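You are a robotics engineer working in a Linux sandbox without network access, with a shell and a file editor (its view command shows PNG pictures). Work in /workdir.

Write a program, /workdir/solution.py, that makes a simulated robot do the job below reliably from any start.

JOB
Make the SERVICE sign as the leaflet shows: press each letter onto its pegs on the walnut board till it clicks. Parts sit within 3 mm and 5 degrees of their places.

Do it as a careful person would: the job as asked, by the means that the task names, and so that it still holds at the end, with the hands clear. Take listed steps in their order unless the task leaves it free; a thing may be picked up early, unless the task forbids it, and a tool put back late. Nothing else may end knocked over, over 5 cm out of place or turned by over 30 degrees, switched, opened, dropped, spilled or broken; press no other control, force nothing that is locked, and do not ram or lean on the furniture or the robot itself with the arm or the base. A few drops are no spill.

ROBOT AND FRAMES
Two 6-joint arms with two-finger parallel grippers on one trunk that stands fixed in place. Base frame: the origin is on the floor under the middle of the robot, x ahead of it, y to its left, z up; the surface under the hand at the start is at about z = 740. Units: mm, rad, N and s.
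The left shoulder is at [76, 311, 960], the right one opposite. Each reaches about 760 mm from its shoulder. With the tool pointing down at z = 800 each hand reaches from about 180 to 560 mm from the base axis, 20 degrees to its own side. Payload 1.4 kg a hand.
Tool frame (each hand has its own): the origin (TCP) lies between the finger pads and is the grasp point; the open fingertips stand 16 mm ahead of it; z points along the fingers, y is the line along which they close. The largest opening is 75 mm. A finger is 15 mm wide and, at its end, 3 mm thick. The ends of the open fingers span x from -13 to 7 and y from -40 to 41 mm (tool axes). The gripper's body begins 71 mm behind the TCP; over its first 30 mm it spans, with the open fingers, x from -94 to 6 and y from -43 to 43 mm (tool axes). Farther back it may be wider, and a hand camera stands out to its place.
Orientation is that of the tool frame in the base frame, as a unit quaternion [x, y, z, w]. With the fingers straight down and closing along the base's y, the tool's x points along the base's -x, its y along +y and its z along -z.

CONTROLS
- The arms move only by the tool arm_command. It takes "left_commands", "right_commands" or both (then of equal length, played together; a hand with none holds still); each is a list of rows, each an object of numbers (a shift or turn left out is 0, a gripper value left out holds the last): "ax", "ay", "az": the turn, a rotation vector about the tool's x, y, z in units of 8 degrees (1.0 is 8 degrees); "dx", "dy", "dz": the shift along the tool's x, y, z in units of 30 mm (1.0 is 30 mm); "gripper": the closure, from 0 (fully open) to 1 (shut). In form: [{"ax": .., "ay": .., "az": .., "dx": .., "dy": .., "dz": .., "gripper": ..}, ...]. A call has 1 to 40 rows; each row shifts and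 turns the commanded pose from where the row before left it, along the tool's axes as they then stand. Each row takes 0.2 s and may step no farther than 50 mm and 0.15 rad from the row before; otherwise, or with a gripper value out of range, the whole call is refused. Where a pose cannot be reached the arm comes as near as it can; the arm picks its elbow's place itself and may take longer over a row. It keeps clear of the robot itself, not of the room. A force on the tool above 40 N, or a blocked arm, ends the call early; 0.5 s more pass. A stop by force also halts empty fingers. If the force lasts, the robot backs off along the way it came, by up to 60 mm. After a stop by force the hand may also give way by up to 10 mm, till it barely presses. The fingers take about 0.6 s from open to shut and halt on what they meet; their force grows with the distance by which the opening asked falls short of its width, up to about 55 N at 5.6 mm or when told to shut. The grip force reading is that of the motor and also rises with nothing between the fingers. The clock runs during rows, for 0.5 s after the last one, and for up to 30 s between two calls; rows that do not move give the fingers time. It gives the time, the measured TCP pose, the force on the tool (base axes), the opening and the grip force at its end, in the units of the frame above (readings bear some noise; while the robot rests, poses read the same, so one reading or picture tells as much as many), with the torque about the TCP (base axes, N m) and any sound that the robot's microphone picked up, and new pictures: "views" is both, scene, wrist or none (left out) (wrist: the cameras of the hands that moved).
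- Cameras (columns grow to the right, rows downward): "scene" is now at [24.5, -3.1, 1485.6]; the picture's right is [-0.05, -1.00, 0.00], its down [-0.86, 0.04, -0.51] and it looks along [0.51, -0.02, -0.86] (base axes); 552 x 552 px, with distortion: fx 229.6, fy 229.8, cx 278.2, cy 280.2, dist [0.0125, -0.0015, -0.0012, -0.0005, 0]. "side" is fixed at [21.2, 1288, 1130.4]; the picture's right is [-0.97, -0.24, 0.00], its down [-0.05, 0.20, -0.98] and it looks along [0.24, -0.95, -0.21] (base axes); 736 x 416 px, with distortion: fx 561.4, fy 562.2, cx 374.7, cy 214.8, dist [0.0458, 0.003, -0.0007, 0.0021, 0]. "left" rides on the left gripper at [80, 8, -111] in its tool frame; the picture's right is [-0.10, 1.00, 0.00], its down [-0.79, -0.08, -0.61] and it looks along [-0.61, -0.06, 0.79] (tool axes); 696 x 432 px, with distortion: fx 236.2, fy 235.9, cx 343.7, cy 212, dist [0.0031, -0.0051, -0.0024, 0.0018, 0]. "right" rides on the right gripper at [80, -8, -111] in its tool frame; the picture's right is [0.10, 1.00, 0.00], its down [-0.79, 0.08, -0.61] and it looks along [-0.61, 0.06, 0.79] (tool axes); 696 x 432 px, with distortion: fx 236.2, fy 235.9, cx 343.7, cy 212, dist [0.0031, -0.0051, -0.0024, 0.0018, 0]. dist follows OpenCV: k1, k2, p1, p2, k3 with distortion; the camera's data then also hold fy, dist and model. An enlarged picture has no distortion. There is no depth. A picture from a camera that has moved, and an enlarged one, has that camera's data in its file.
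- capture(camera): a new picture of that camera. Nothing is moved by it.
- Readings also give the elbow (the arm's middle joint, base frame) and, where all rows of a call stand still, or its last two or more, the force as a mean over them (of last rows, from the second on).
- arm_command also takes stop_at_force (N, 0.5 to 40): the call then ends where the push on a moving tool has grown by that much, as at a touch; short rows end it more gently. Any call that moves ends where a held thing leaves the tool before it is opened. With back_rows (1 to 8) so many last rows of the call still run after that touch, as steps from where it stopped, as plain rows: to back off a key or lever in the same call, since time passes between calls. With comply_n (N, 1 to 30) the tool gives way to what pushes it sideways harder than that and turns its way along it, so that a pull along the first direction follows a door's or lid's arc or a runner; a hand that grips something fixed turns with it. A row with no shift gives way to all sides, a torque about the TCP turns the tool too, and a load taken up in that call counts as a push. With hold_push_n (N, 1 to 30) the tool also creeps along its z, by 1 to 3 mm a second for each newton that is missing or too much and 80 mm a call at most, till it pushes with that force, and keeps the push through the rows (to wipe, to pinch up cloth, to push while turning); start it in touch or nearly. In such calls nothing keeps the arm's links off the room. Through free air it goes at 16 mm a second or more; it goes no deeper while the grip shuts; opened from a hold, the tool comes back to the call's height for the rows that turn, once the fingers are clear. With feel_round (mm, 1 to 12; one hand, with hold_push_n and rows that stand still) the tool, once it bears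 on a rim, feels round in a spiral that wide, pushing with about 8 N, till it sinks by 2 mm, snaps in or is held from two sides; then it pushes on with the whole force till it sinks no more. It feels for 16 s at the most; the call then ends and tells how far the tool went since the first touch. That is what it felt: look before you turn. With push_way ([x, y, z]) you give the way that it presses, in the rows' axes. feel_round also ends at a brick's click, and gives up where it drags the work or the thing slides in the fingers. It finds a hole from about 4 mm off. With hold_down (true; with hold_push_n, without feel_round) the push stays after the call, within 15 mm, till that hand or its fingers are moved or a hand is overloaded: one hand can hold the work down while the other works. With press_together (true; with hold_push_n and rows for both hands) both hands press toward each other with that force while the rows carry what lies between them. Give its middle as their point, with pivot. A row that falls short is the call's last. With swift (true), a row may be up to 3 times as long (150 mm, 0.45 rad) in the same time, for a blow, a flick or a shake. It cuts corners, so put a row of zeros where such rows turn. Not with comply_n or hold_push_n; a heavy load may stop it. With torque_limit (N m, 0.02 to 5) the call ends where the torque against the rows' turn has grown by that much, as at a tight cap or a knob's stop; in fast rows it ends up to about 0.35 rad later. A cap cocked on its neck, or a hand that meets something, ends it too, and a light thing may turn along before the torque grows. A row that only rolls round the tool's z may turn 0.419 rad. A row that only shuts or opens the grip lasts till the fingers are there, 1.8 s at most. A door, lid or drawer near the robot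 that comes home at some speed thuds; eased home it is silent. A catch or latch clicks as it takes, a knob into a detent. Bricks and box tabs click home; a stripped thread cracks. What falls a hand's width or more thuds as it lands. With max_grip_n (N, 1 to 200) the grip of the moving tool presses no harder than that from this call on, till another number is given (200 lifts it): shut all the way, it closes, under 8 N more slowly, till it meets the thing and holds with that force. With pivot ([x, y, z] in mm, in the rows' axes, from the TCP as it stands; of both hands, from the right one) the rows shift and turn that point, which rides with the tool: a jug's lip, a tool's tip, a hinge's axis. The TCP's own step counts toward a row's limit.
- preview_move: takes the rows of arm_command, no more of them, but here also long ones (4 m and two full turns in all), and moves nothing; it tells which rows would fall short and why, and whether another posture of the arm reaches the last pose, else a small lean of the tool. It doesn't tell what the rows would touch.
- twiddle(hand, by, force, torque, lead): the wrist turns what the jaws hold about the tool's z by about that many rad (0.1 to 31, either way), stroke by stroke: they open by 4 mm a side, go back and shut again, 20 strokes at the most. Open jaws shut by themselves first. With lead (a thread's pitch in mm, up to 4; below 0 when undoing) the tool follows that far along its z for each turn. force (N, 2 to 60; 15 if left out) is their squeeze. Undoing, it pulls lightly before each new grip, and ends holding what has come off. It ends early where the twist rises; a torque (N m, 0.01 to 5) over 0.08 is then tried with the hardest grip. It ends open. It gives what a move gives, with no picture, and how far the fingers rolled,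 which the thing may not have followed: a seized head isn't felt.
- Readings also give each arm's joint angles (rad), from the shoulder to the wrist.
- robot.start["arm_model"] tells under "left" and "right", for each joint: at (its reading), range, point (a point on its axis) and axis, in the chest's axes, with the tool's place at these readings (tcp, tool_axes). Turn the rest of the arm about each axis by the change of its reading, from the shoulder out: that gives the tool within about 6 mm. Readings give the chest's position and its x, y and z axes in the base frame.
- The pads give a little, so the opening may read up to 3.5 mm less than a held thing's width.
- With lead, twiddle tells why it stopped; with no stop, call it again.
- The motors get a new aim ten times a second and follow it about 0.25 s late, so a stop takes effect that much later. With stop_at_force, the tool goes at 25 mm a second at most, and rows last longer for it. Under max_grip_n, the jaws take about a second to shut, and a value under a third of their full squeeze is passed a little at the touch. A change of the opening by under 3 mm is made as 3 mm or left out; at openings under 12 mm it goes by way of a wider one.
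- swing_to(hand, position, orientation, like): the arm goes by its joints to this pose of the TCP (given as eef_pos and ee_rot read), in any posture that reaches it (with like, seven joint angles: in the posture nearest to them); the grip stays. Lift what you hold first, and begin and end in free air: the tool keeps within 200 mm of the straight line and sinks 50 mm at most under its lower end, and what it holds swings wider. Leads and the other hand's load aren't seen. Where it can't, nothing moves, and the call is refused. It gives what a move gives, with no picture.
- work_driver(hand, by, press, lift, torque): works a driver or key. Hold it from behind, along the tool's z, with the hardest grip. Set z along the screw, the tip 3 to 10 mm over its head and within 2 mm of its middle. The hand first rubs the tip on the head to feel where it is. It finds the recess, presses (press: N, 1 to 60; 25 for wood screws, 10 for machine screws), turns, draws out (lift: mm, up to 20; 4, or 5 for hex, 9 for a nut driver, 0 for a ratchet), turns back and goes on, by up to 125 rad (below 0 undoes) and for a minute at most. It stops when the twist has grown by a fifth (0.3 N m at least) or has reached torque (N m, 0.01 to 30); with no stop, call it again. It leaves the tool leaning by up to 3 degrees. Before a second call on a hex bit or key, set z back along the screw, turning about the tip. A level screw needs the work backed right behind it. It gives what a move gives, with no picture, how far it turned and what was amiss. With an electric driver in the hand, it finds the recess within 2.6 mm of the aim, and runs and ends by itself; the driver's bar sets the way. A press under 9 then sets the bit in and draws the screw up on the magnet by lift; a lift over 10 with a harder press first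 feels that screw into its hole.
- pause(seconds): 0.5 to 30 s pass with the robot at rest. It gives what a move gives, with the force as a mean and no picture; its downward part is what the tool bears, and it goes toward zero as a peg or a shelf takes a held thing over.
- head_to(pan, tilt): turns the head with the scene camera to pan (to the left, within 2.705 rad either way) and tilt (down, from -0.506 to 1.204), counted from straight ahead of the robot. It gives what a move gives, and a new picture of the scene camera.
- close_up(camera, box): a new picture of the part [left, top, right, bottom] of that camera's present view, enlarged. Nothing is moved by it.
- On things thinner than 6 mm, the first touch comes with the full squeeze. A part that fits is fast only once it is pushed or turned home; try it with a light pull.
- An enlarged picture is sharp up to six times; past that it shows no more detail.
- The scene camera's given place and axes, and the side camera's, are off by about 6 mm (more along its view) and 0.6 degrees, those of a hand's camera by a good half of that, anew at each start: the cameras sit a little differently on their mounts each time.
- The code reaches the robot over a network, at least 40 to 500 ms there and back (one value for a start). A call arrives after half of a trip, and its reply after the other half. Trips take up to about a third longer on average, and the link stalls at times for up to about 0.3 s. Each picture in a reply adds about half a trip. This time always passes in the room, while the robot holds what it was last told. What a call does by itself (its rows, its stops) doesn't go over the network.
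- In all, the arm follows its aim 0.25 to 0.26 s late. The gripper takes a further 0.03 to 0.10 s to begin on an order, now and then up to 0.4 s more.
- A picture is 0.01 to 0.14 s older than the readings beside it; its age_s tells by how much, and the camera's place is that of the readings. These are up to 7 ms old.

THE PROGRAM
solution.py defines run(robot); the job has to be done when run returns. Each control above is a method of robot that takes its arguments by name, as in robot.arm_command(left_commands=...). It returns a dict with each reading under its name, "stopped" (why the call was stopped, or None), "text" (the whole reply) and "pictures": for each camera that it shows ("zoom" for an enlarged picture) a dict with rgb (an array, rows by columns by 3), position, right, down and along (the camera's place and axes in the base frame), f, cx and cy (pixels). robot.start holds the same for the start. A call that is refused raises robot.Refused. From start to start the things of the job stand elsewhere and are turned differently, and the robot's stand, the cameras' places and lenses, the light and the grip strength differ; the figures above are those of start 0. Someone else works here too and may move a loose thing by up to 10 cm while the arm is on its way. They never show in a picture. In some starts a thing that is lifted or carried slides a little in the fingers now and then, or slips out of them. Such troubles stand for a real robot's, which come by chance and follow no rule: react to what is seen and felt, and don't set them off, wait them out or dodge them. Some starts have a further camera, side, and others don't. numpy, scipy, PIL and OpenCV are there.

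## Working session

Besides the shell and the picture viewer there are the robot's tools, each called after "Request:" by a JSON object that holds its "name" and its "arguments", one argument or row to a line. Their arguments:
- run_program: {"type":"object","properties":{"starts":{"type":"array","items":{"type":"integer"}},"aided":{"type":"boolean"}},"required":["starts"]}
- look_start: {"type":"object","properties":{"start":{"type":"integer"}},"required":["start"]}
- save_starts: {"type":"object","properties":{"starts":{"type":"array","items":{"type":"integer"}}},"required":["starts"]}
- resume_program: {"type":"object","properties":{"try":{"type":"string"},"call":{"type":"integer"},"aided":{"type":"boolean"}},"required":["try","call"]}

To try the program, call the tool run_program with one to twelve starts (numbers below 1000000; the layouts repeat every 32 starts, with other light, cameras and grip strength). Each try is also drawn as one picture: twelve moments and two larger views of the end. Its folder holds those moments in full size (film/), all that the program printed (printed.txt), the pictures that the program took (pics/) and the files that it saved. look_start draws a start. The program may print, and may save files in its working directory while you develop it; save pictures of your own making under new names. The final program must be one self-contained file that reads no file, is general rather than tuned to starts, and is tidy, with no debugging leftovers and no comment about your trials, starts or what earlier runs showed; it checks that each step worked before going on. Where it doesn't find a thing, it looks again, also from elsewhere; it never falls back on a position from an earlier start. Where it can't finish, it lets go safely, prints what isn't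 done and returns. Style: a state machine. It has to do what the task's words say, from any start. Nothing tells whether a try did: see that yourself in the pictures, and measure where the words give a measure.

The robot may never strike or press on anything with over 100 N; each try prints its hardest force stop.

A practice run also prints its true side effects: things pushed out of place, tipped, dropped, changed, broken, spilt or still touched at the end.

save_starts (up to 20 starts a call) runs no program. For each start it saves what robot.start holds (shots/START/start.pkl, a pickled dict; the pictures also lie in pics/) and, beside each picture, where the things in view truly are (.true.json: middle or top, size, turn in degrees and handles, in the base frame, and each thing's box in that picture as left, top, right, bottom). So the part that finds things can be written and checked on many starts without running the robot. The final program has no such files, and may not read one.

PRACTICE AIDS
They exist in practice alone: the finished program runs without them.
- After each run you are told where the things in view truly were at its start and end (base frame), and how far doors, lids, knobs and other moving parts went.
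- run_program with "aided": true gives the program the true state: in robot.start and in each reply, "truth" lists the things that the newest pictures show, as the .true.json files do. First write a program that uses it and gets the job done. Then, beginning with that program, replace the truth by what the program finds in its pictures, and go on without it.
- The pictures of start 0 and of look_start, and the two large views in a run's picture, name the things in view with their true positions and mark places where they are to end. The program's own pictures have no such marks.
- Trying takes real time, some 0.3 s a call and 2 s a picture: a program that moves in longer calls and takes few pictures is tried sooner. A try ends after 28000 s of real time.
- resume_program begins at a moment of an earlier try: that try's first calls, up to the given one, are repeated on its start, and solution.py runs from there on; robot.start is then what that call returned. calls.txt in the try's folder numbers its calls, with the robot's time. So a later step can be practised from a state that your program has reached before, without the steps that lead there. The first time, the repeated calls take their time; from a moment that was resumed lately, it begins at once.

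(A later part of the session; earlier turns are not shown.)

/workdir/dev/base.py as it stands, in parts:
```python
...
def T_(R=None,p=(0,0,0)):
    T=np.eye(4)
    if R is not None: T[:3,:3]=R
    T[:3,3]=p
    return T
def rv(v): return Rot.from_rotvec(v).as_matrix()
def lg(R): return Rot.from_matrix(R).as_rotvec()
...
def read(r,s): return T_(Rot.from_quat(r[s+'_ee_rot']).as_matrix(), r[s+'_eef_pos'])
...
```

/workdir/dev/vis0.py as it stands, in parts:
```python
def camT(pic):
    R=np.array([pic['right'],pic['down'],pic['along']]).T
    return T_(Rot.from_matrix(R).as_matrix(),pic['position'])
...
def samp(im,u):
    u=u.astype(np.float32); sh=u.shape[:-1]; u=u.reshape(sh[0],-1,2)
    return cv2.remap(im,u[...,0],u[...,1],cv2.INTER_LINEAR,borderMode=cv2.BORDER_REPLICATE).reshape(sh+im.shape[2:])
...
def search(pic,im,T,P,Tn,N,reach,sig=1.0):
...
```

View /workdir/view/a.png

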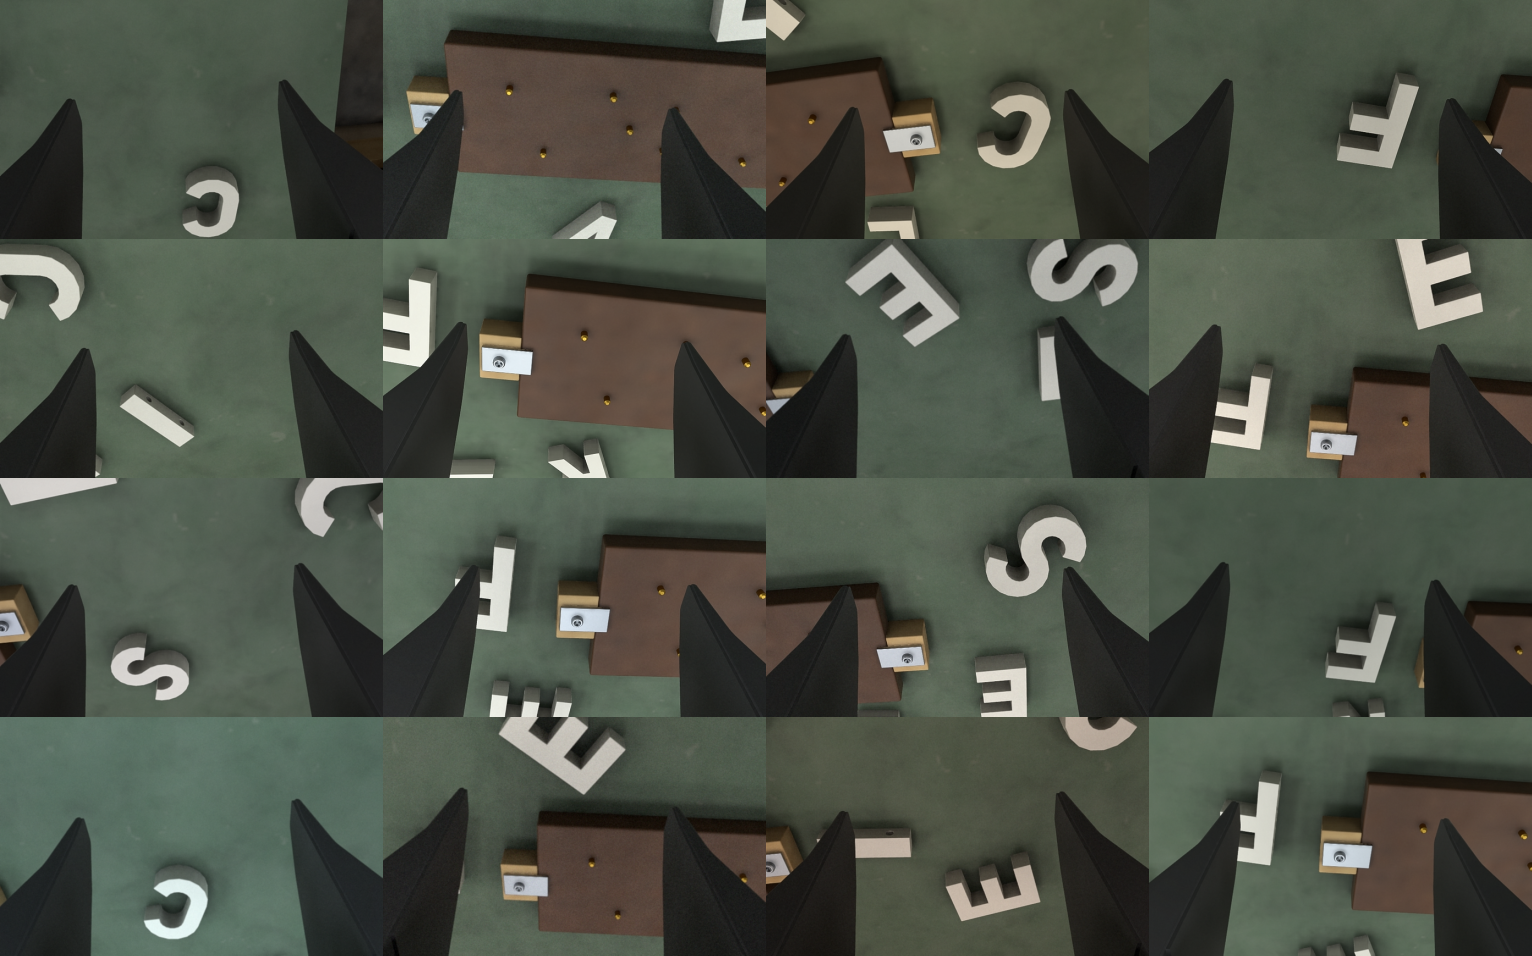

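```bash
cd /workdir; cat > dev/finger_fit.py <<'EOF'
for f in ('base','vis0'): exec(open(f'dev/{f}.py').read())
import glob
Xs={'left':[],'right':[]}; ST=[]
for i in range(32):
    s=pickle.load(open(f'shots/{i}/start.pkl','rb'))
    for k in Xs: Xs[k].append(inv(read(s,k))@camT(s['pictures'][k])); ST.append((k,s['pictures'][k]))
X0={k:T_(Rot.from_matrix([x[:3,:3] for x in v]).mean().as_matrix(),np.mean([x[:3,3] for x in v],0)) for k,v in Xs.items()}
np.set_printoptions(precision=4)
for k in X0: print(X0[k],np.std([x[:3,3] for x in Xs[k]],0))
np.set_printoptions(precision=2)
Z=[]
for f in sorted(glob.glob('runs/011_*/data.pkl')):
    Z+=[(d[0],d[2]) for d in pickle.load(open(f,'rb'))[:2]]
par=np.array([-40,-20,-5, 16,39.7,44.5,51.,-2, 15.5])
def poly(p):
    return np.array([(p[0],37.5,-25),(p[1],37.5,-3),(p[2],37.5,p[8]),(5,37.5,p[3]),(5,p[4],p[3]),(5,p[5],p[7]),(5,p[6],-20)])
def model(p):
    V=poly(p); P=[];Tn=[];N=[]
    for a,b,n,k in zip(V[:-1],V[1:],[(0,-1,0),(0,-1,0),(0,-1,0),(0,0,1),(0,1,0),(0,1,0)],[8,10,5,3,10,8]):
        for sg in (1,-1):
            m=np.array([1,sg,1]); t=np.linspace(.15,.85,k) if k>3 else np.array([.35,.5,.65])
            P.append((a+np.outer(t,b-a))*m); Tn.append(np.tile((b-a)/np.linalg.norm(b-a)*m,(k,1))); N.append(np.tile(np.array(n)*m,(k,1)))
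    return [np.vstack(x) for x in (P,Tn,N)]
V=[]
for k,p in Z+ST:
    im=-np.log(cv2.cvtColor(p['rgb'],cv2.COLOR_RGB2GRAY).astype(np.float32)+20)
    im=-np.minimum(cv2.cvtColor(p['rgb'],cv2.COLOR_RGB2GRAY).astype(np.float32),255)
    T=inv(X0[k]); P,Tn,N=model(par)
    sc=p['f']/236
    u=pix(p,app(T,P)); t=pix(p,app(T,P+.2*Tn))-u; n=np.c_[t[:,1],-t[:,0]];n/=np.linalg.norm(n,axis=1)[:,None]; n*=np.sign(((pix(p,app(T,P+.2*N))-u)*n).sum(1))[:,None]
    L=-np.log(20-im); best=(-1,)
    for dz in (-6,-3,0,3,6):
        Tz=T_(None,(0,0,dz))@T; u=pix(p,app(Tz,P))
        G=np.stack(np.meshgrid(np.arange(-16,17),np.arange(-16,17)),-1).reshape(-1,1,2)*sc
        v=np.clip(samp(L,u+G-1.5*sc*n)-samp(L,u+G+1.5*sc*n),-.2,.4).mean(1)
        j=v.argmax()
        if v[j]>best[0]: best=(v[j],T_(None,(*(G[j,0]*145/p['f']),0))@Tz)
    V.append(dict(k=k,p=p,im=im,T=best[1],sc=sc))
def delta(v): 
    E=inv(X0[v['k']]@v['T']); return E
for it,reach in enumerate((3,2,1.5,1)):
    P,Tn,N=model(par)
    for v in V:
        u,n,d,b=search(v['p'],v['im'],v['T'],P,Tn,N,int(np.ceil(reach*v['sc'])))
        ok=b>2.5; v['E']=(ok,(u+n*d[:,None])[ok],n[ok])
    def rv1(v,T,P):
        ok,u,n=v['E']; Xc=inv(T); X=X0[v['k']]
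        return np.r_[(Xc[:3,3]-X[:3,3])/2.5*.2,np.degrees(lg(Xc[:3,:3]@X[:3,:3].T))/.25*.2,((pix(v['p'],app(T,P[ok]))-u)*n).sum(1)*.7]
    for v in V:
        x,r=gn(lambda x:rv1(v,v['T']@T_(rv(x[3:]),x[:3]),P),np.zeros(6),iters=2,nfix=6); v['T']=v['T']@T_(rv(x[3:]),x[:3]); v['r']=np.median(np.abs(r[6:]))
    ZV=V[:16]
    def res(x):
        P=model(x[:9])[0]
        R=[rv1(v,v['T']@T_(rv(e[3:]),e[:3]),P) for v,e in zip(ZV,x[9:].reshape(-1,6))]
        return np.concatenate([r[:6] for r in R]+[(x[3:4]-16)*100]+[r[6:] for r in R])
    x,r=gn(res,np.r_[par,np.zeros(96)],iters=2,nfix=97); par=x[:9]
    for v,e in zip(ZV,x[9:].reshape(-1,6)): v['T']=v['T']@T_(rv(e[3:]),e[:3])
    print(par,np.median(np.abs(r)))
for k in X0:
  for grp in (V[:16],V[16:]):
    E=np.array([np.r_[inv(v['T'])[:3,3]-X0[k][:3,3],np.degrees(lg(inv(v['T'])[:3,:3]@X0[k][:3,:3].T)),v['r']] for v in grp if v['k']==k])
    print(k,E.mean(0),E.std(0))
for a,i in enumerate([1,10,13,14,22,3,4,9]):
    for j in (0,1): print(i,inv(V[2*a+j]['T'])[:3,3],inv(V[16+2*i+j]['T'])[:3,3],V[2*a+j]['r'].round(2))
v=V[0]; im=np.clip(v['p']['rgb'][...,::-1]*1.8,0,255).astype(np.uint8); im=cv2.resize(im,None,fx=2,fy=2)
for q in pix(v['p'],app(v['T'],model(par)[0])): cv2.circle(im,(int(q[0]*2+1),int(q[1]*2+1)),1,(0,0,255),-1)
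cv2.imwrite('view/a.png',im)
EOF
time python3 dev/finger_fit.py
```

```text
[[  -0.0976   -0.7871   -0.6091   80.3791]
 [   0.9952   -0.0772   -0.0598    7.8829]
 [   0.       -0.612     0.7908 -110.2027]
 [   0.        0.        0.        1.    ]] [0.3465 0.3674 0.1821]
[[   0.0972   -0.787    -0.6092   80.3565]
 [   0.9953    0.077     0.0593   -7.8757]
 [   0.0003   -0.6121    0.7908 -110.9635]
 [   0.        0.        0.        1.    ]] [0.4157 0.4844 0.1533]
[-32.12 -22.81  -5.92  16.    40.39  46.66  48.9  -14.21  16.23] 0.1352292903004173
[-33.84 -22.83  -6.33  16.    40.15  44.57  48.68  -9.81  16.15] 0.08099791604322601
[-33.85 -22.83  -6.31  16.    40.2   44.93  48.67 -10.86  16.15] 0.08092156315435932
[-33.86 -22.83  -6.31  16.    40.2   44.96  48.68 -11.02  16.14] 0.07395744168374443
left [-0.32 -0.65 -1.48  0.03  0.18  0.1   0.07] [2.   1.62 3.41 0.11 0.27 0.2  0.01]
left [-1.32  0.08  0.21 -0.03  0.11  0.05  0.06] [2.47 1.61 3.48 0.17 0.18 0.17 0.01]
right [-0.79 -1.57 -0.36 -0.11  0.12 -0.09  0.08] [2.36 2.32 3.99 0.15 0.21 0.17 0.01]
right [-1.02 -0.77  1.57 -0.11  0.09 -0.08  0.07] [2.46 2.09 3.31 0.11 0.14 0.13 0.01]
1 [  80.26   10.81 -114.61] [  79.84   10.53 -114.56] 0.09
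1 [  82.78   -7.62 -111.16] [  82.59   -7.45 -110.99] 0.08
10 [  82.71    4.91 -110.75] [  82.52    4.93 -110.63] 0.07
10 [  75.88  -10.63 -108.81] [  76.    -10.21 -108.53] 0.1
13 [  83.32    6.84 -115.32] [  83.5     6.56 -114.9 ] 0.06
13 [  76.92   -9.47 -107.18] [  76.9    -9.55 -106.91] 0.09
14 [  79.42    7.03 -114.62] [  79.51    7.45 -114.11] 0.08
14 [  78.43   -6.42 -105.58] [  78.25   -6.13 -105.46] 0.07
22 [  77.11    8.15 -105.42] [  76.88    7.34 -105.45] 0.06
22 [  80.28  -14.32 -109.75] [  79.99  -13.4  -109.63] 0.09
3 [  79.73    5.95 -107.28] [  79.45    6.43 -107.32] 0.06
3 [  82.18   -7.36 -115.15] [  82.54   -6.73 -114.62] 0.07
4 [  80.14    7.1  -112.08] [  79.79    7.13 -111.86] 0.06
4 [  78.56   -9.29 -116.86] [  78.34   -8.76 -116.47] 0.09
9 [  77.77    7.09 -113.34] [  77.86    6.97 -113.12] 0.08
9 [  81.53  -10.43 -116.12] [  81.7   -10.26 -115.73] 0.07
real	0m4.353s
user	0m4.839s
sys	0m0.460s
```

View /workdir/view/a.png

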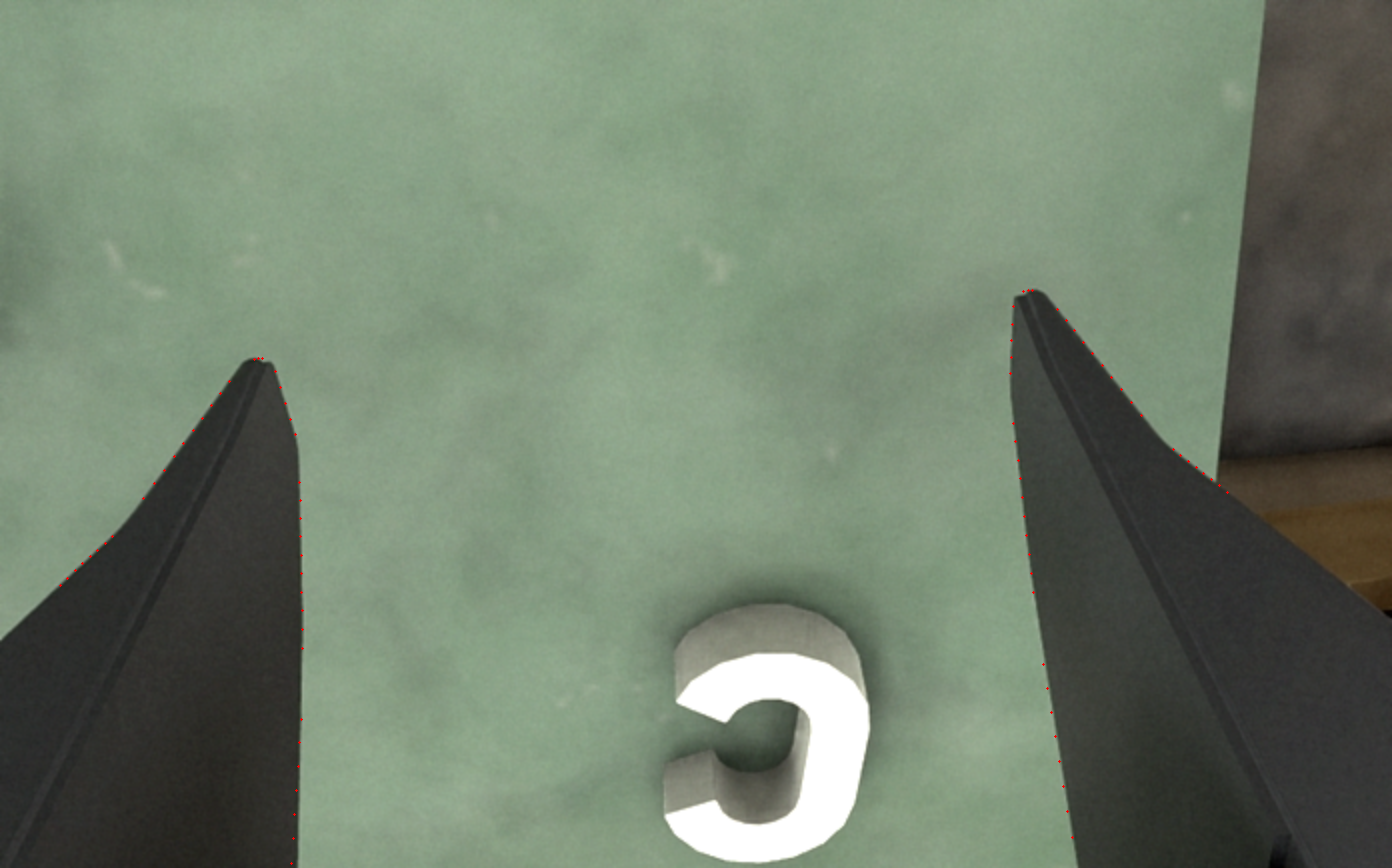

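```bash
cd /workdir; ls; ls dev; wc -l dev/*; cat dev/base.py dev/kin.py dev/h2.py
```

```text
ba0.pkl
d0
data0.pkl
dev
fits0.pkl
pics
runs
shots
solution.py
start0
view
base.py
board_ba.py
finger_fit.py
h2.py
kin.py
mont.py
shapes0.py
vis0.py
   41 dev/base.py
   80 dev/board_ba.py
   67 dev/finger_fit.py
   27 dev/h2.py
   33 dev/kin.py
   18 dev/mont.py
   12 dev/shapes0.py
   56 dev/vis0.py
  334 total
import numpy as np, pickle, cv2, time
from scipy.spatial.transform import Rotation as Rot
np.set_printoptions(precision=2, suppress=True, linewidth=200)
def T_(R=None,p=(0,0,0)):
    T=np.eye(4)
    if R is not None: T[:3,:3]=R
    T[:3,3]=p
    return T
def rv(v): return Rot.from_rotvec(v).as_matrix()
def lg(R): return Rot.from_matrix(R).as_rotvec()
DOWN=np.diag([-1.,1,-1])
def read(r,s): return T_(Rot.from_quat(r[s+'_ee_rot']).as_matrix(), r[s+'_eef_pos'])
def rows_to(A,B,step=30,turn=0.12,g=None):
    w=lg(A[:3,:3].T@B[:3,:3]); d=B[:3,3]-A[:3,3]
    n=max(1,int(np.ceil(max(np.linalg.norm(d)/step,np.linalg.norm(w)/turn))))
    out=[];R=A[:3,:3]
    for i in range(n):
        dd=R.T@d/n/30; ww=np.degrees(w)/n/8
        row=dict(dx=dd[0],dy=dd[1],dz=dd[2],ax=ww[0],ay=ww[1],az=ww[2])
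        if g is not None: row['gripper']=g
        out.append({k:float(v) for k,v in row.items()}); R=R@rv(w/n)
    return out
LOG=[]
class H:
    def __init__(s,robot,side):
        s.robot=robot;s.side=side;s.cmd=read(robot.start,side);s.r=robot.start
    def send(s,rows,**k):
        r=s.robot.arm_command(**{s.side+'_commands':rows},**k); s.r=r
        LOG.append((s.side,rows,k,s.cmd.copy(),{a:b for a,b in r.items() if a!='pictures'}))
        M=read(r,s.side)
        off=np.linalg.norm(M[:3,3]-s.cmd[:3,3]); ang=np.degrees(np.linalg.norm(lg(M[:3,:3]@s.cmd[:3,:3].T)))
        s.bad=bool(r['stopped'] or 'out of reach' in r['text'] or off>18 or ang>3)
        if s.bad:
            print('RESYNC',s.side,round(off,1),round(ang,1),r['stopped'],[l for l in r['text'].split('\n') if 'reach' in l]); s.cmd=M
        return r
    def go(s,T,step=30,turn=0.12,g=None,**k):
        rows=rows_to(s.cmd,T,step,turn,g); s.cmd=T.copy()
        return s.send(rows,**k)
    def show(s,tag=''):
        r=s.r; M=read(r,s.side)
        print(tag,'t',r['t'],'cmd',s.cmd[:3,3],'err',M[:3,3]-s.cmd[:3,3],'rot',np.degrees(lg(M[:3,:3]@s.cmd[:3,:3].T)),'F',np.array(r[s.side+'_contact_force']),'q',r[s.side+'_joint angles'],r['stopped'])
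class Kin:
    USE=[0,1,3,4,5,6]
    def __init__(s,start,side):
        m=start['arm_model'][side]; u=s.USE
        C=np.array(start['chest axes']).T; c=np.array(start['chest position'])
        s.at=np.array(m['at'])[u]; s.rng=np.array(m['range'])[u]
        s.pt=np.array(m['point'])[u]@C.T+c; s.ax=np.array(m['axis'])[u]@C.T
        s.ax/=np.linalg.norm(s.ax,axis=1)[:,None]
        s.T0=T_(Rot.from_matrix(C@np.array(m['tool_axes']).T).as_matrix(),C@np.array(m['tcp'])+c)
    def fk(s,q,jac=False):
        T=np.eye(4); A=[];P=[]
        for a,p,d in zip(s.ax,s.pt,q-s.at):
            A.append(T[:3,:3]@a); P.append(T[:3,:3]@p+T[:3,3])
            R=cv2.Rodrigues(a*d)[0]; T=T@T_(R,p-R@p)
        T=T@s.T0
        if not jac: return T
        A=np.array(A);P=np.array(P)
        return T,np.vstack([np.cross(A,T[:3,3]-P).T,A.T]),P
    def ik(s,T,q0=None):
        if q0 is None:
            d=T[:3,3]-s.pt[0]; b=np.arctan2(d[1],d[0])
            q=np.array([b*s.ax[0,2],0.6,1.4,1.0,1.57,0.])
            M=s.fk(q); x=M[:3,:3].T@T[:3,0]
            q[5]=np.clip(np.arctan2(x[1],x[0])*np.sign(s.ax[5]@s.T0[:3,2]),-2,2)
        else: q=q0.copy()
        for i in range(40):
            M,J,_=s.fk(q,True)
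            e=np.r_[T[:3,3]-M[:3,3],200*lg(T[:3,:3]@M[:3,:3].T)]
            if np.linalg.norm(e)<0.05: break
            J[3:]*=200
            d=np.linalg.solve(J.T@J+25*np.eye(6),J.T@e); d*=min(1,0.5/np.abs(d).max())
            q=np.clip(q+d,s.rng[:,0],s.rng[:,1])
        return q,np.linalg.norm(e)
def proj(pic,P):
    P=np.atleast_2d(P)-pic['position']; z=P@pic['along']
    return np.c_[pic['f']*(P@pic['right'])/z+pic['cx'], pic.get('fy',pic['f'])*(P@pic['down'])/z+pic['cy']]
class H2(H):
    def __init__(s,robot,side):
        super().__init__(robot,side); s.kin=Kin(robot.start,side); s.q=s.kin.at.copy()
    def jgo(s,T,g=None,**k):
        s.q,_=s.kin.ik(s.cmd,s.q)
        q,e=s.kin.ik(T); assert e<1,e
        n=int(np.ceil(np.abs(q-s.q).max()/0.06))+1
        rows=[];A=s.cmd
        for i in range(1,n+1):
            B=s.kin.fk(s.q+(q-s.q)*i/n) if i<n else T
            B[2,3]=max(B[2,3],min(T[2,3],s.cmd[2,3]))
            rows+=rows_to(A,B,45,0.14,g);A=B
        s.cmd=T.copy(); s.q=q
        while len(rows)>40:
            s.robot.arm_command(**{s.side+'_commands':rows[:40]});rows=rows[40:]
        return s.send(rows,**k)
def zoom(robot,cam,pic,P,margin):
    u=proj(pic,P); h,w=pic['rgb'].shape[:2]
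    b=[max(0,u[:,0].min()-margin),max(0,u[:,1].min()-margin),min(w,u[:,0].max()+margin),min(h,u[:,1].max()+margin)]
    if b[2]-b[0]<20 or b[3]-b[1]<20: return pic
    return robot.close_up(camera=cam,box=[int(x) for x in b])['pictures']['zoom']
def pose(p,yaw,pitch,off):
    R=rv([0,0,np.radians(yaw)])@rv([0,-np.radians(pitch),0])@DOWN
    return T_(R,np.array(p)-R@np.array(off))
```

```bash
cd /workdir; cat dev/vis0.py dev/shapes0.py dev/finger_fit.py; cat solution.py | tail -80
```

```text
def camT(pic):
    R=np.array([pic['right'],pic['down'],pic['along']]).T
    return T_(Rot.from_matrix(R).as_matrix(),pic['position'])
def inv(T): return T_(T[:3,:3].T,-T[:3,:3].T@T[:3,3])
def app(T,P): return P@T[:3,:3].T+T[:3,3]
def pix(pic,P):
    x,y=P[...,0]/P[...,2],P[...,1]/P[...,2]
    if 'dist' in pic:
        k1,k2,p1,p2,k3=pic['dist']; r=x*x+y*y; g=1+r*(k1+r*(k2+r*k3))
        x,y=x*g+2*p1*x*y+p2*(r+2*x*x),y*g+p1*(r+2*y*y)+2*p2*x*y
    return np.stack([pic['f']*x+pic['cx'],pic.get('fy',pic['f'])*y+pic['cy']],-1)
def samp(im,u):
    u=u.astype(np.float32); sh=u.shape[:-1]; u=u.reshape(sh[0],-1,2)
    return cv2.remap(im,u[...,0],u[...,1],cv2.INTER_LINEAR,borderMode=cv2.BORDER_REPLICATE).reshape(sh+im.shape[2:])
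def arc(c,rx,ry,a0,a1,n):
    a=np.radians(np.linspace(a0,a1,n+1)); return [(c[0]+rx*np.cos(t),c[1]+ry*np.sin(t)) for t in a]
def edge_points(rings,step=2.0,skip=1.0):
    P=[];Tn=[];I=[]
    for ri,ring in enumerate(rings):
        ring=np.array(ring,float)
        for i,(a,b) in enumerate(zip(ring,np.roll(ring,-1,0))):
            L=np.linalg.norm(b-a); sk=min(skip,L/4); n=max(1,int((L-2*sk)/step))
            for t in sk+(np.arange(n)+.5)/n*(L-2*sk):
                P.append(a+(b-a)*t/L);Tn.append((b-a)/L);I.append((ri,i))
    return np.array(P),np.array(Tn),np.array(I)
from scipy.ndimage import gaussian_filter1d
def search(pic,im,T,P,Tn,N,reach,sig=1.0):
    u=pix(pic,app(T,P)); t=pix(pic,app(T,P+.2*Tn))-u; t/=np.linalg.norm(t,axis=1)[:,None]
    n=np.c_[t[:,1],-t[:,0]]; n*=np.sign(((pix(pic,app(T,P+.2*N))-u)*n).sum(1))[:,None]
    s=np.arange(-reach-3,reach+3.01,.5)
    pr=np.mean([samp(im,u[:,None]+n[:,None]*s[None,:,None]+k*t[:,None]) for k in (-1.5,0,1.5)],0)
    g=-gaussian_filter1d(pr,2*sig,axis=1,order=1)*2
    j=6+np.argmax(g[:,6:-6],1); i=np.arange(len(u))
    a,b,c=g[i,j-1],g[i,j],g[i,j+1]
    d=s[j]+.25*np.clip((a-c)/np.minimum(a-2*b+c,-1e-6),-1,1)
    h,w=im.shape
    ok=(b>=a)&(b>=c)&(u[:,0]>3)&(u[:,0]<w-4)&(u[:,1]>3)&(u[:,1]<h-4)
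    return u,n,d,b*ok
def jac(pic,T,P,n):
    u=pix(pic,app(T,P)); J=[]
    for k in range(6):
        d=np.zeros(6); d[k]=1e-4 if k>2 else 1e-2
        J.append(((pix(pic,app(T@T_(rv(d[3:]),d[:3]),P))-u)*n).sum(1)/d[k])
    return np.array(J).T
def gn(res,x0,scale=.3,iters=6,eps=None,nfix=0):
    x=x0.copy()
    for it in range(iters):
        r=res(x); J=np.empty((len(r),len(x)))
        for k in range(len(x)):
            y=x.copy(); y[k]+=1e-5; J[:,k]=(res(y)-r)/1e-5
        d=np.zeros(len(x))
        for k in range(8):
            w=1/(1+((r+J@d)/(scale*(1+3/(1+it*8+k))))**2); w[:nfix]=1
            A=J.T@(J*w[:,None]); d=-np.linalg.solve(A+1e-9*np.diag(np.diag(A))+1e-6*np.eye(len(x)),J.T@(w*r))
        x=x+d
    return x,res(x)
def mirror(p): return [(x,-y) for x,y in p[::-1]]
SH={
'e':[[(-22,-36),(22,-36),(22,-22),(-8,-22),(-8,-7),(18,-7),(18,7),(-8,7),(-8,22),(22,22),(22,36),(-22,36)]],
'f':[[(-22,-36),(-8,-36),(-8,-7),(18,-7),(18,7),(-8,7),(-8,22),(22,22),(22,36),(-22,36)]],
'l':[[(-21,-36),(21,-36),(21,-22),(-7,-22),(-7,36),(-21,36)]],
'v':[[(-8,-36),(8,-36),(27,36),(12.5,36),(0,-12),(-12.5,36),(-27,36)]],
'r':[[(-24.5,-36),(-10.5,-36),(-10.5,-10),(-3.5,-10),(9,-36),(24.5,-36),(11,-7.2)]+arc((0,13),23,23,-30,90,4)+[(-24.5,36)],[(-10.5,4),(-10.5,22)]+arc((0,13),9,9,90,-90,6)],
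}
h=arc((0,12),24,24,25,180,6); hi=arc((0,12),10,10,25,180,6)
SH['c']=[h+mirror(h)+mirror(hi)[::-1]+hi[::-1]]
h=arc((0,14.5),10,7.5,270,20,11)[:-1]+[(10,16.5),(22,23.5)]+arc((0,14.5),24,21.5,25,270,11)[1:-1]
SH['s']=[h+[(-x,-y) for x,y in h]]
for f in ('base','vis0'): exec(open(f'dev/{f}.py').read())
import glob
Xs={'left':[],'right':[]}; ST=[]
for i in range(32):
    s=pickle.load(open(f'shots/{i}/start.pkl','rb'))
    for k in Xs: Xs[k].append(inv(read(s,k))@camT(s['pictures'][k])); ST.append((k,s['pictures'][k]))
X0={k:T_(Rot.from_matrix([x[:3,:3] for x in v]).mean().as_matrix(),np.mean([x[:3,3] for x in v],0)) for k,v in Xs.items()}
np.set_printoptions(precision=4)
for k in X0: print(X0[k],np.std([x[:3,3] for x in Xs[k]],0))
np.set_printoptions(precision=2)
Z=[]
for f in sorted(glob.glob('runs/011_*/data.pkl')):
    Z+=[(d[0],d[2]) for d in pickle.load(open(f,'rb'))[:2]]
par=np.array([-40,-20,-5, 16,39.7,44.5,51.,-2, 15.5])
def poly(p):
    return np.array([(p[0],37.5,-25),(p[1],37.5,-3),(p[2],37.5,p[8]),(5,37.5,p[3]),(5,p[4],p[3]),(5,p[5],p[7]),(5,p[6],-20)])
def model(p):
    V=poly(p); P=[];Tn=[];N=[]
    for a,b,n,k in zip(V[:-1],V[1:],[(0,-1,0),(0,-1,0),(0,-1,0),(0,0,1),(0,1,0),(0,1,0)],[8,10,5,3,10,8]):
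        for sg in (1,-1):
            m=np.array([1,sg,1]); t=np.linspace(.15,.85,k) if k>3 else np.array([.35,.5,.65])
            P.append((a+np.outer(t,b-a))*m); Tn.append(np.tile((b-a)/np.linalg.norm(b-a)*m,(k,1))); N.append(np.tile(np.array(n)*m,(k,1)))
    return [np.vstack(x) for x in (P,Tn,N)]
V=[]
for k,p in Z+ST:
    im=-np.log(cv2.cvtColor(p['rgb'],cv2.COLOR_RGB2GRAY).astype(np.float32)+20)
    im=-np.minimum(cv2.cvtColor(p['rgb'],cv2.COLOR_RGB2GRAY).astype(np.float32),255)
    T=inv(X0[k]); P,Tn,N=model(par)
    sc=p['f']/236
    u=pix(p,app(T,P)); t=pix(p,app(T,P+.2*Tn))-u; n=np.c_[t[:,1],-t[:,0]];n/=np.linalg.norm(n,axis=1)[:,None]; n*=np.sign(((pix(p,app(T,P+.2*N))-u)*n).sum(1))[:,None]
    L=-np.log(20-im); best=(-1,)
    for dz in (-6,-3,0,3,6):
        Tz=T_(None,(0,0,dz))@T; u=pix(p,app(Tz,P))
        G=np.stack(np.meshgrid(np.arange(-16,17),np.arange(-16,17)),-1).reshape(-1,1,2)*sc
        v=np.clip(samp(L,u+G-1.5*sc*n)-samp(L,u+G+1.5*sc*n),-.2,.4).mean(1)
        j=v.argmax()
        if v[j]>best[0]: best=(v[j],T_(None,(*(G[j,0]*145/p['f']),0))@Tz)
    V.append(dict(k=k,p=p,im=im,T=best[1],sc=sc))
def delta(v): 
    E=inv(X0[v['k']]@v['T']); return E
for it,reach in enumerate((3,2,1.5,1)):
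    P,Tn,N=model(par)
    for v in V:
        u,n,d,b=search(v['p'],v['im'],v['T'],P,Tn,N,int(np.ceil(reach*v['sc'])))
        ok=b>2.5; v['E']=(ok,(u+n*d[:,None])[ok],n[ok])
    def rv1(v,T,P):
        ok,u,n=v['E']; Xc=inv(T); X=X0[v['k']]
        return np.r_[(Xc[:3,3]-X[:3,3])/2.5*.2,np.degrees(lg(Xc[:3,:3]@X[:3,:3].T))/.25*.2,((pix(v['p'],app(T,P[ok]))-u)*n).sum(1)*.7]
    for v in V:
        x,r=gn(lambda x:rv1(v,v['T']@T_(rv(x[3:]),x[:3]),P),np.zeros(6),iters=2,nfix=6); v['T']=v['T']@T_(rv(x[3:]),x[:3]); v['r']=np.median(np.abs(r[6:]))
    ZV=V[:16]
    def res(x):
        P=model(x[:9])[0]
        R=[rv1(v,v['T']@T_(rv(e[3:]),e[:3]),P) for v,e in zip(ZV,x[9:].reshape(-1,6))]
        return np.concatenate([r[:6] for r in R]+[(x[3:4]-16)*100]+[r[6:] for r in R])
    x,r=gn(res,np.r_[par,np.zeros(96)],iters=2,nfix=97); par=x[:9]
    for v,e in zip(ZV,x[9:].reshape(-1,6)): v['T']=v['T']@T_(rv(e[3:]),e[:3])
    print(par,np.median(np.abs(r)))
for k in X0:
  for grp in (V[:16],V[16:]):
    E=np.array([np.r_[inv(v['T'])[:3,3]-X0[k][:3,3],np.degrees(lg(inv(v['T'])[:3,:3]@X0[k][:3,:3].T)),v['r']] for v in grp if v['k']==k])
    print(k,E.mean(0),E.std(0))
for a,i in enumerate([1,10,13,14,22,3,4,9]):
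    for j in (0,1): print(i,inv(V[2*a+j]['T'])[:3,3],inv(V[16+2*i+j]['T'])[:3,3],V[2*a+j]['r'].round(2))
v=V[0]; im=np.clip(v['p']['rgb'][...,::-1]*1.8,0,255).astype(np.uint8); im=cv2.resize(im,None,fx=2,fy=2)
for q in pix(v['p'],app(v['T'],model(par)[0])): cv2.circle(im,(int(q[0]*2+1),int(q[1]*2+1)),1,(0,0,255),-1)
cv2.imwrite('view/a.png',im)
        s.at=np.array(m['at'])[u]; s.rng=np.array(m['range'])[u]
        s.pt=np.array(m['point'])[u]@C.T+c; s.ax=np.array(m['axis'])[u]@C.T
        s.ax/=np.linalg.norm(s.ax,axis=1)[:,None]
        s.T0=T_(Rot.from_matrix(C@np.array(m['tool_axes']).T).as_matrix(),C@np.array(m['tcp'])+c)
    def fk(s,q,jac=False):
        T=np.eye(4); A=[];P=[]
        for a,p,d in zip(s.ax,s.pt,q-s.at):
            A.append(T[:3,:3]@a); P.append(T[:3,:3]@p+T[:3,3])
            R=cv2.Rodrigues(a*d)[0]; T=T@T_(R,p-R@p)
        T=T@s.T0
        if not jac: return T
        A=np.array(A);P=np.array(P)
        return T,np.vstack([np.cross(A,T[:3,3]-P).T,A.T]),P
    def ik(s,T,q0=None):
        if q0 is None:
            d=T[:3,3]-s.pt[0]; b=np.arctan2(d[1],d[0])
            q=np.array([b*s.ax[0,2],0.6,1.4,1.0,1.57,0.])
            M=s.fk(q); x=M[:3,:3].T@T[:3,0]
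            q[5]=np.clip(np.arctan2(x[1],x[0])*np.sign(s.ax[5]@s.T0[:3,2]),-2,2)
        else: q=q0.copy()
        for i in range(40):
            M,J,_=s.fk(q,True)
            e=np.r_[T[:3,3]-M[:3,3],200*lg(T[:3,:3]@M[:3,:3].T)]
            if np.linalg.norm(e)<0.05: break
            J[3:]*=200
            d=np.linalg.solve(J.T@J+25*np.eye(6),J.T@e); d*=min(1,0.5/np.abs(d).max())
            q=np.clip(q+d,s.rng[:,0],s.rng[:,1])
        return q,np.linalg.norm(e)
def proj(pic,P):
    P=np.atleast_2d(P)-pic['position']; z=P@pic['along']
    return np.c_[pic['f']*(P@pic['right'])/z+pic['cx'], pic.get('fy',pic['f'])*(P@pic['down'])/z+pic['cy']]
class H2(H):
    def __init__(s,robot,side):
        super().__init__(robot,side); s.kin=Kin(robot.start,side); s.q=s.kin.at.copy()
    def jgo(s,T,g=None,**k):
        s.q,_=s.kin.ik(s.cmd,s.q)
        q,e=s.kin.ik(T); assert e<1,e
        n=int(np.ceil(np.abs(q-s.q).max()/0.06))+1
        rows=[];A=s.cmd
        for i in range(1,n+1):
            B=s.kin.fk(s.q+(q-s.q)*i/n) if i<n else T
            B[2,3]=max(B[2,3],min(T[2,3],s.cmd[2,3]))
            rows+=rows_to(A,B,45,0.14,g);A=B
        s.cmd=T.copy(); s.q=q
        while len(rows)>40:
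            s.robot.arm_command(**{s.side+'_commands':rows[:40]});rows=rows[40:]
        return s.send(rows,**k)
def zoom(robot,cam,pic,P,margin):
    u=proj(pic,P); h,w=pic['rgb'].shape[:2]
    b=[max(0,u[:,0].min()-margin),max(0,u[:,1].min()-margin),min(w,u[:,0].max()+margin),min(h,u[:,1].max()+margin)]
    if b[2]-b[0]<20 or b[3]-b[1]<20: return pic
    return robot.close_up(camera=cam,box=[int(x) for x in b])['pictures']['zoom']
def pose(p,yaw,pitch,off):
    R=rv([0,0,np.radians(yaw)])@rv([0,-np.radians(pitch),0])@DOWN
    return T_(R,np.array(p)-R@np.array(off))
def run(robot):
    hs={s:H2(robot,s) for s in ('left','right')}
    D=[]
    for s,sg in (('left',1),('right',-1)):
        hs[s].jgo(T_(DOWN,(330,sg*330,900)))
    for s in hs:
        r=hs[s].r
        p=robot.close_up(camera=s,box=[238,130,458,266])['pictures']['zoom']
        D.append((s,'fingers',p,{a:b for a,b in r.items() if a!='pictures'}))
    box=np.array([[a,b,0] for a in (-42,42) for b in (-42,42)])
    for side in hs:
        h=hs[side]
        for t in robot.start['truth']:
            c=np.array(t['centre'])
            if (c[1]>0)!=(side=='left') or t['name'] not in ('letter s','letter c','letter r'): continue
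            d=np.hypot(c[1]-h.kin.pt[0][1],c[0]-60)
            if c[0]<275 or d>420: continue
            b=np.degrees(np.arctan2(c[1]-h.kin.pt[0][1],c[0]-60))
            for yaw,pitch,off in [(0,-10,(35,0,65)),(-70,5,(30,0,60)),(0,10,(25,0,60)),(70,5,(30,0,60))]:
                T=pose(c+[0,0,10],b+yaw,pitch,off)
                if h.kin.ik(T)[1]>0.5: continue
                r=h.jgo(T,views='wrist')
                if h.bad: break
                D.append((side,t,zoom(robot,side,r['pictures'][side],c+box*.9,16),{a:b for a,b in r.items() if a!='pictures'}))
    pickle.dump(D,open('data.pkl','wb'))
```

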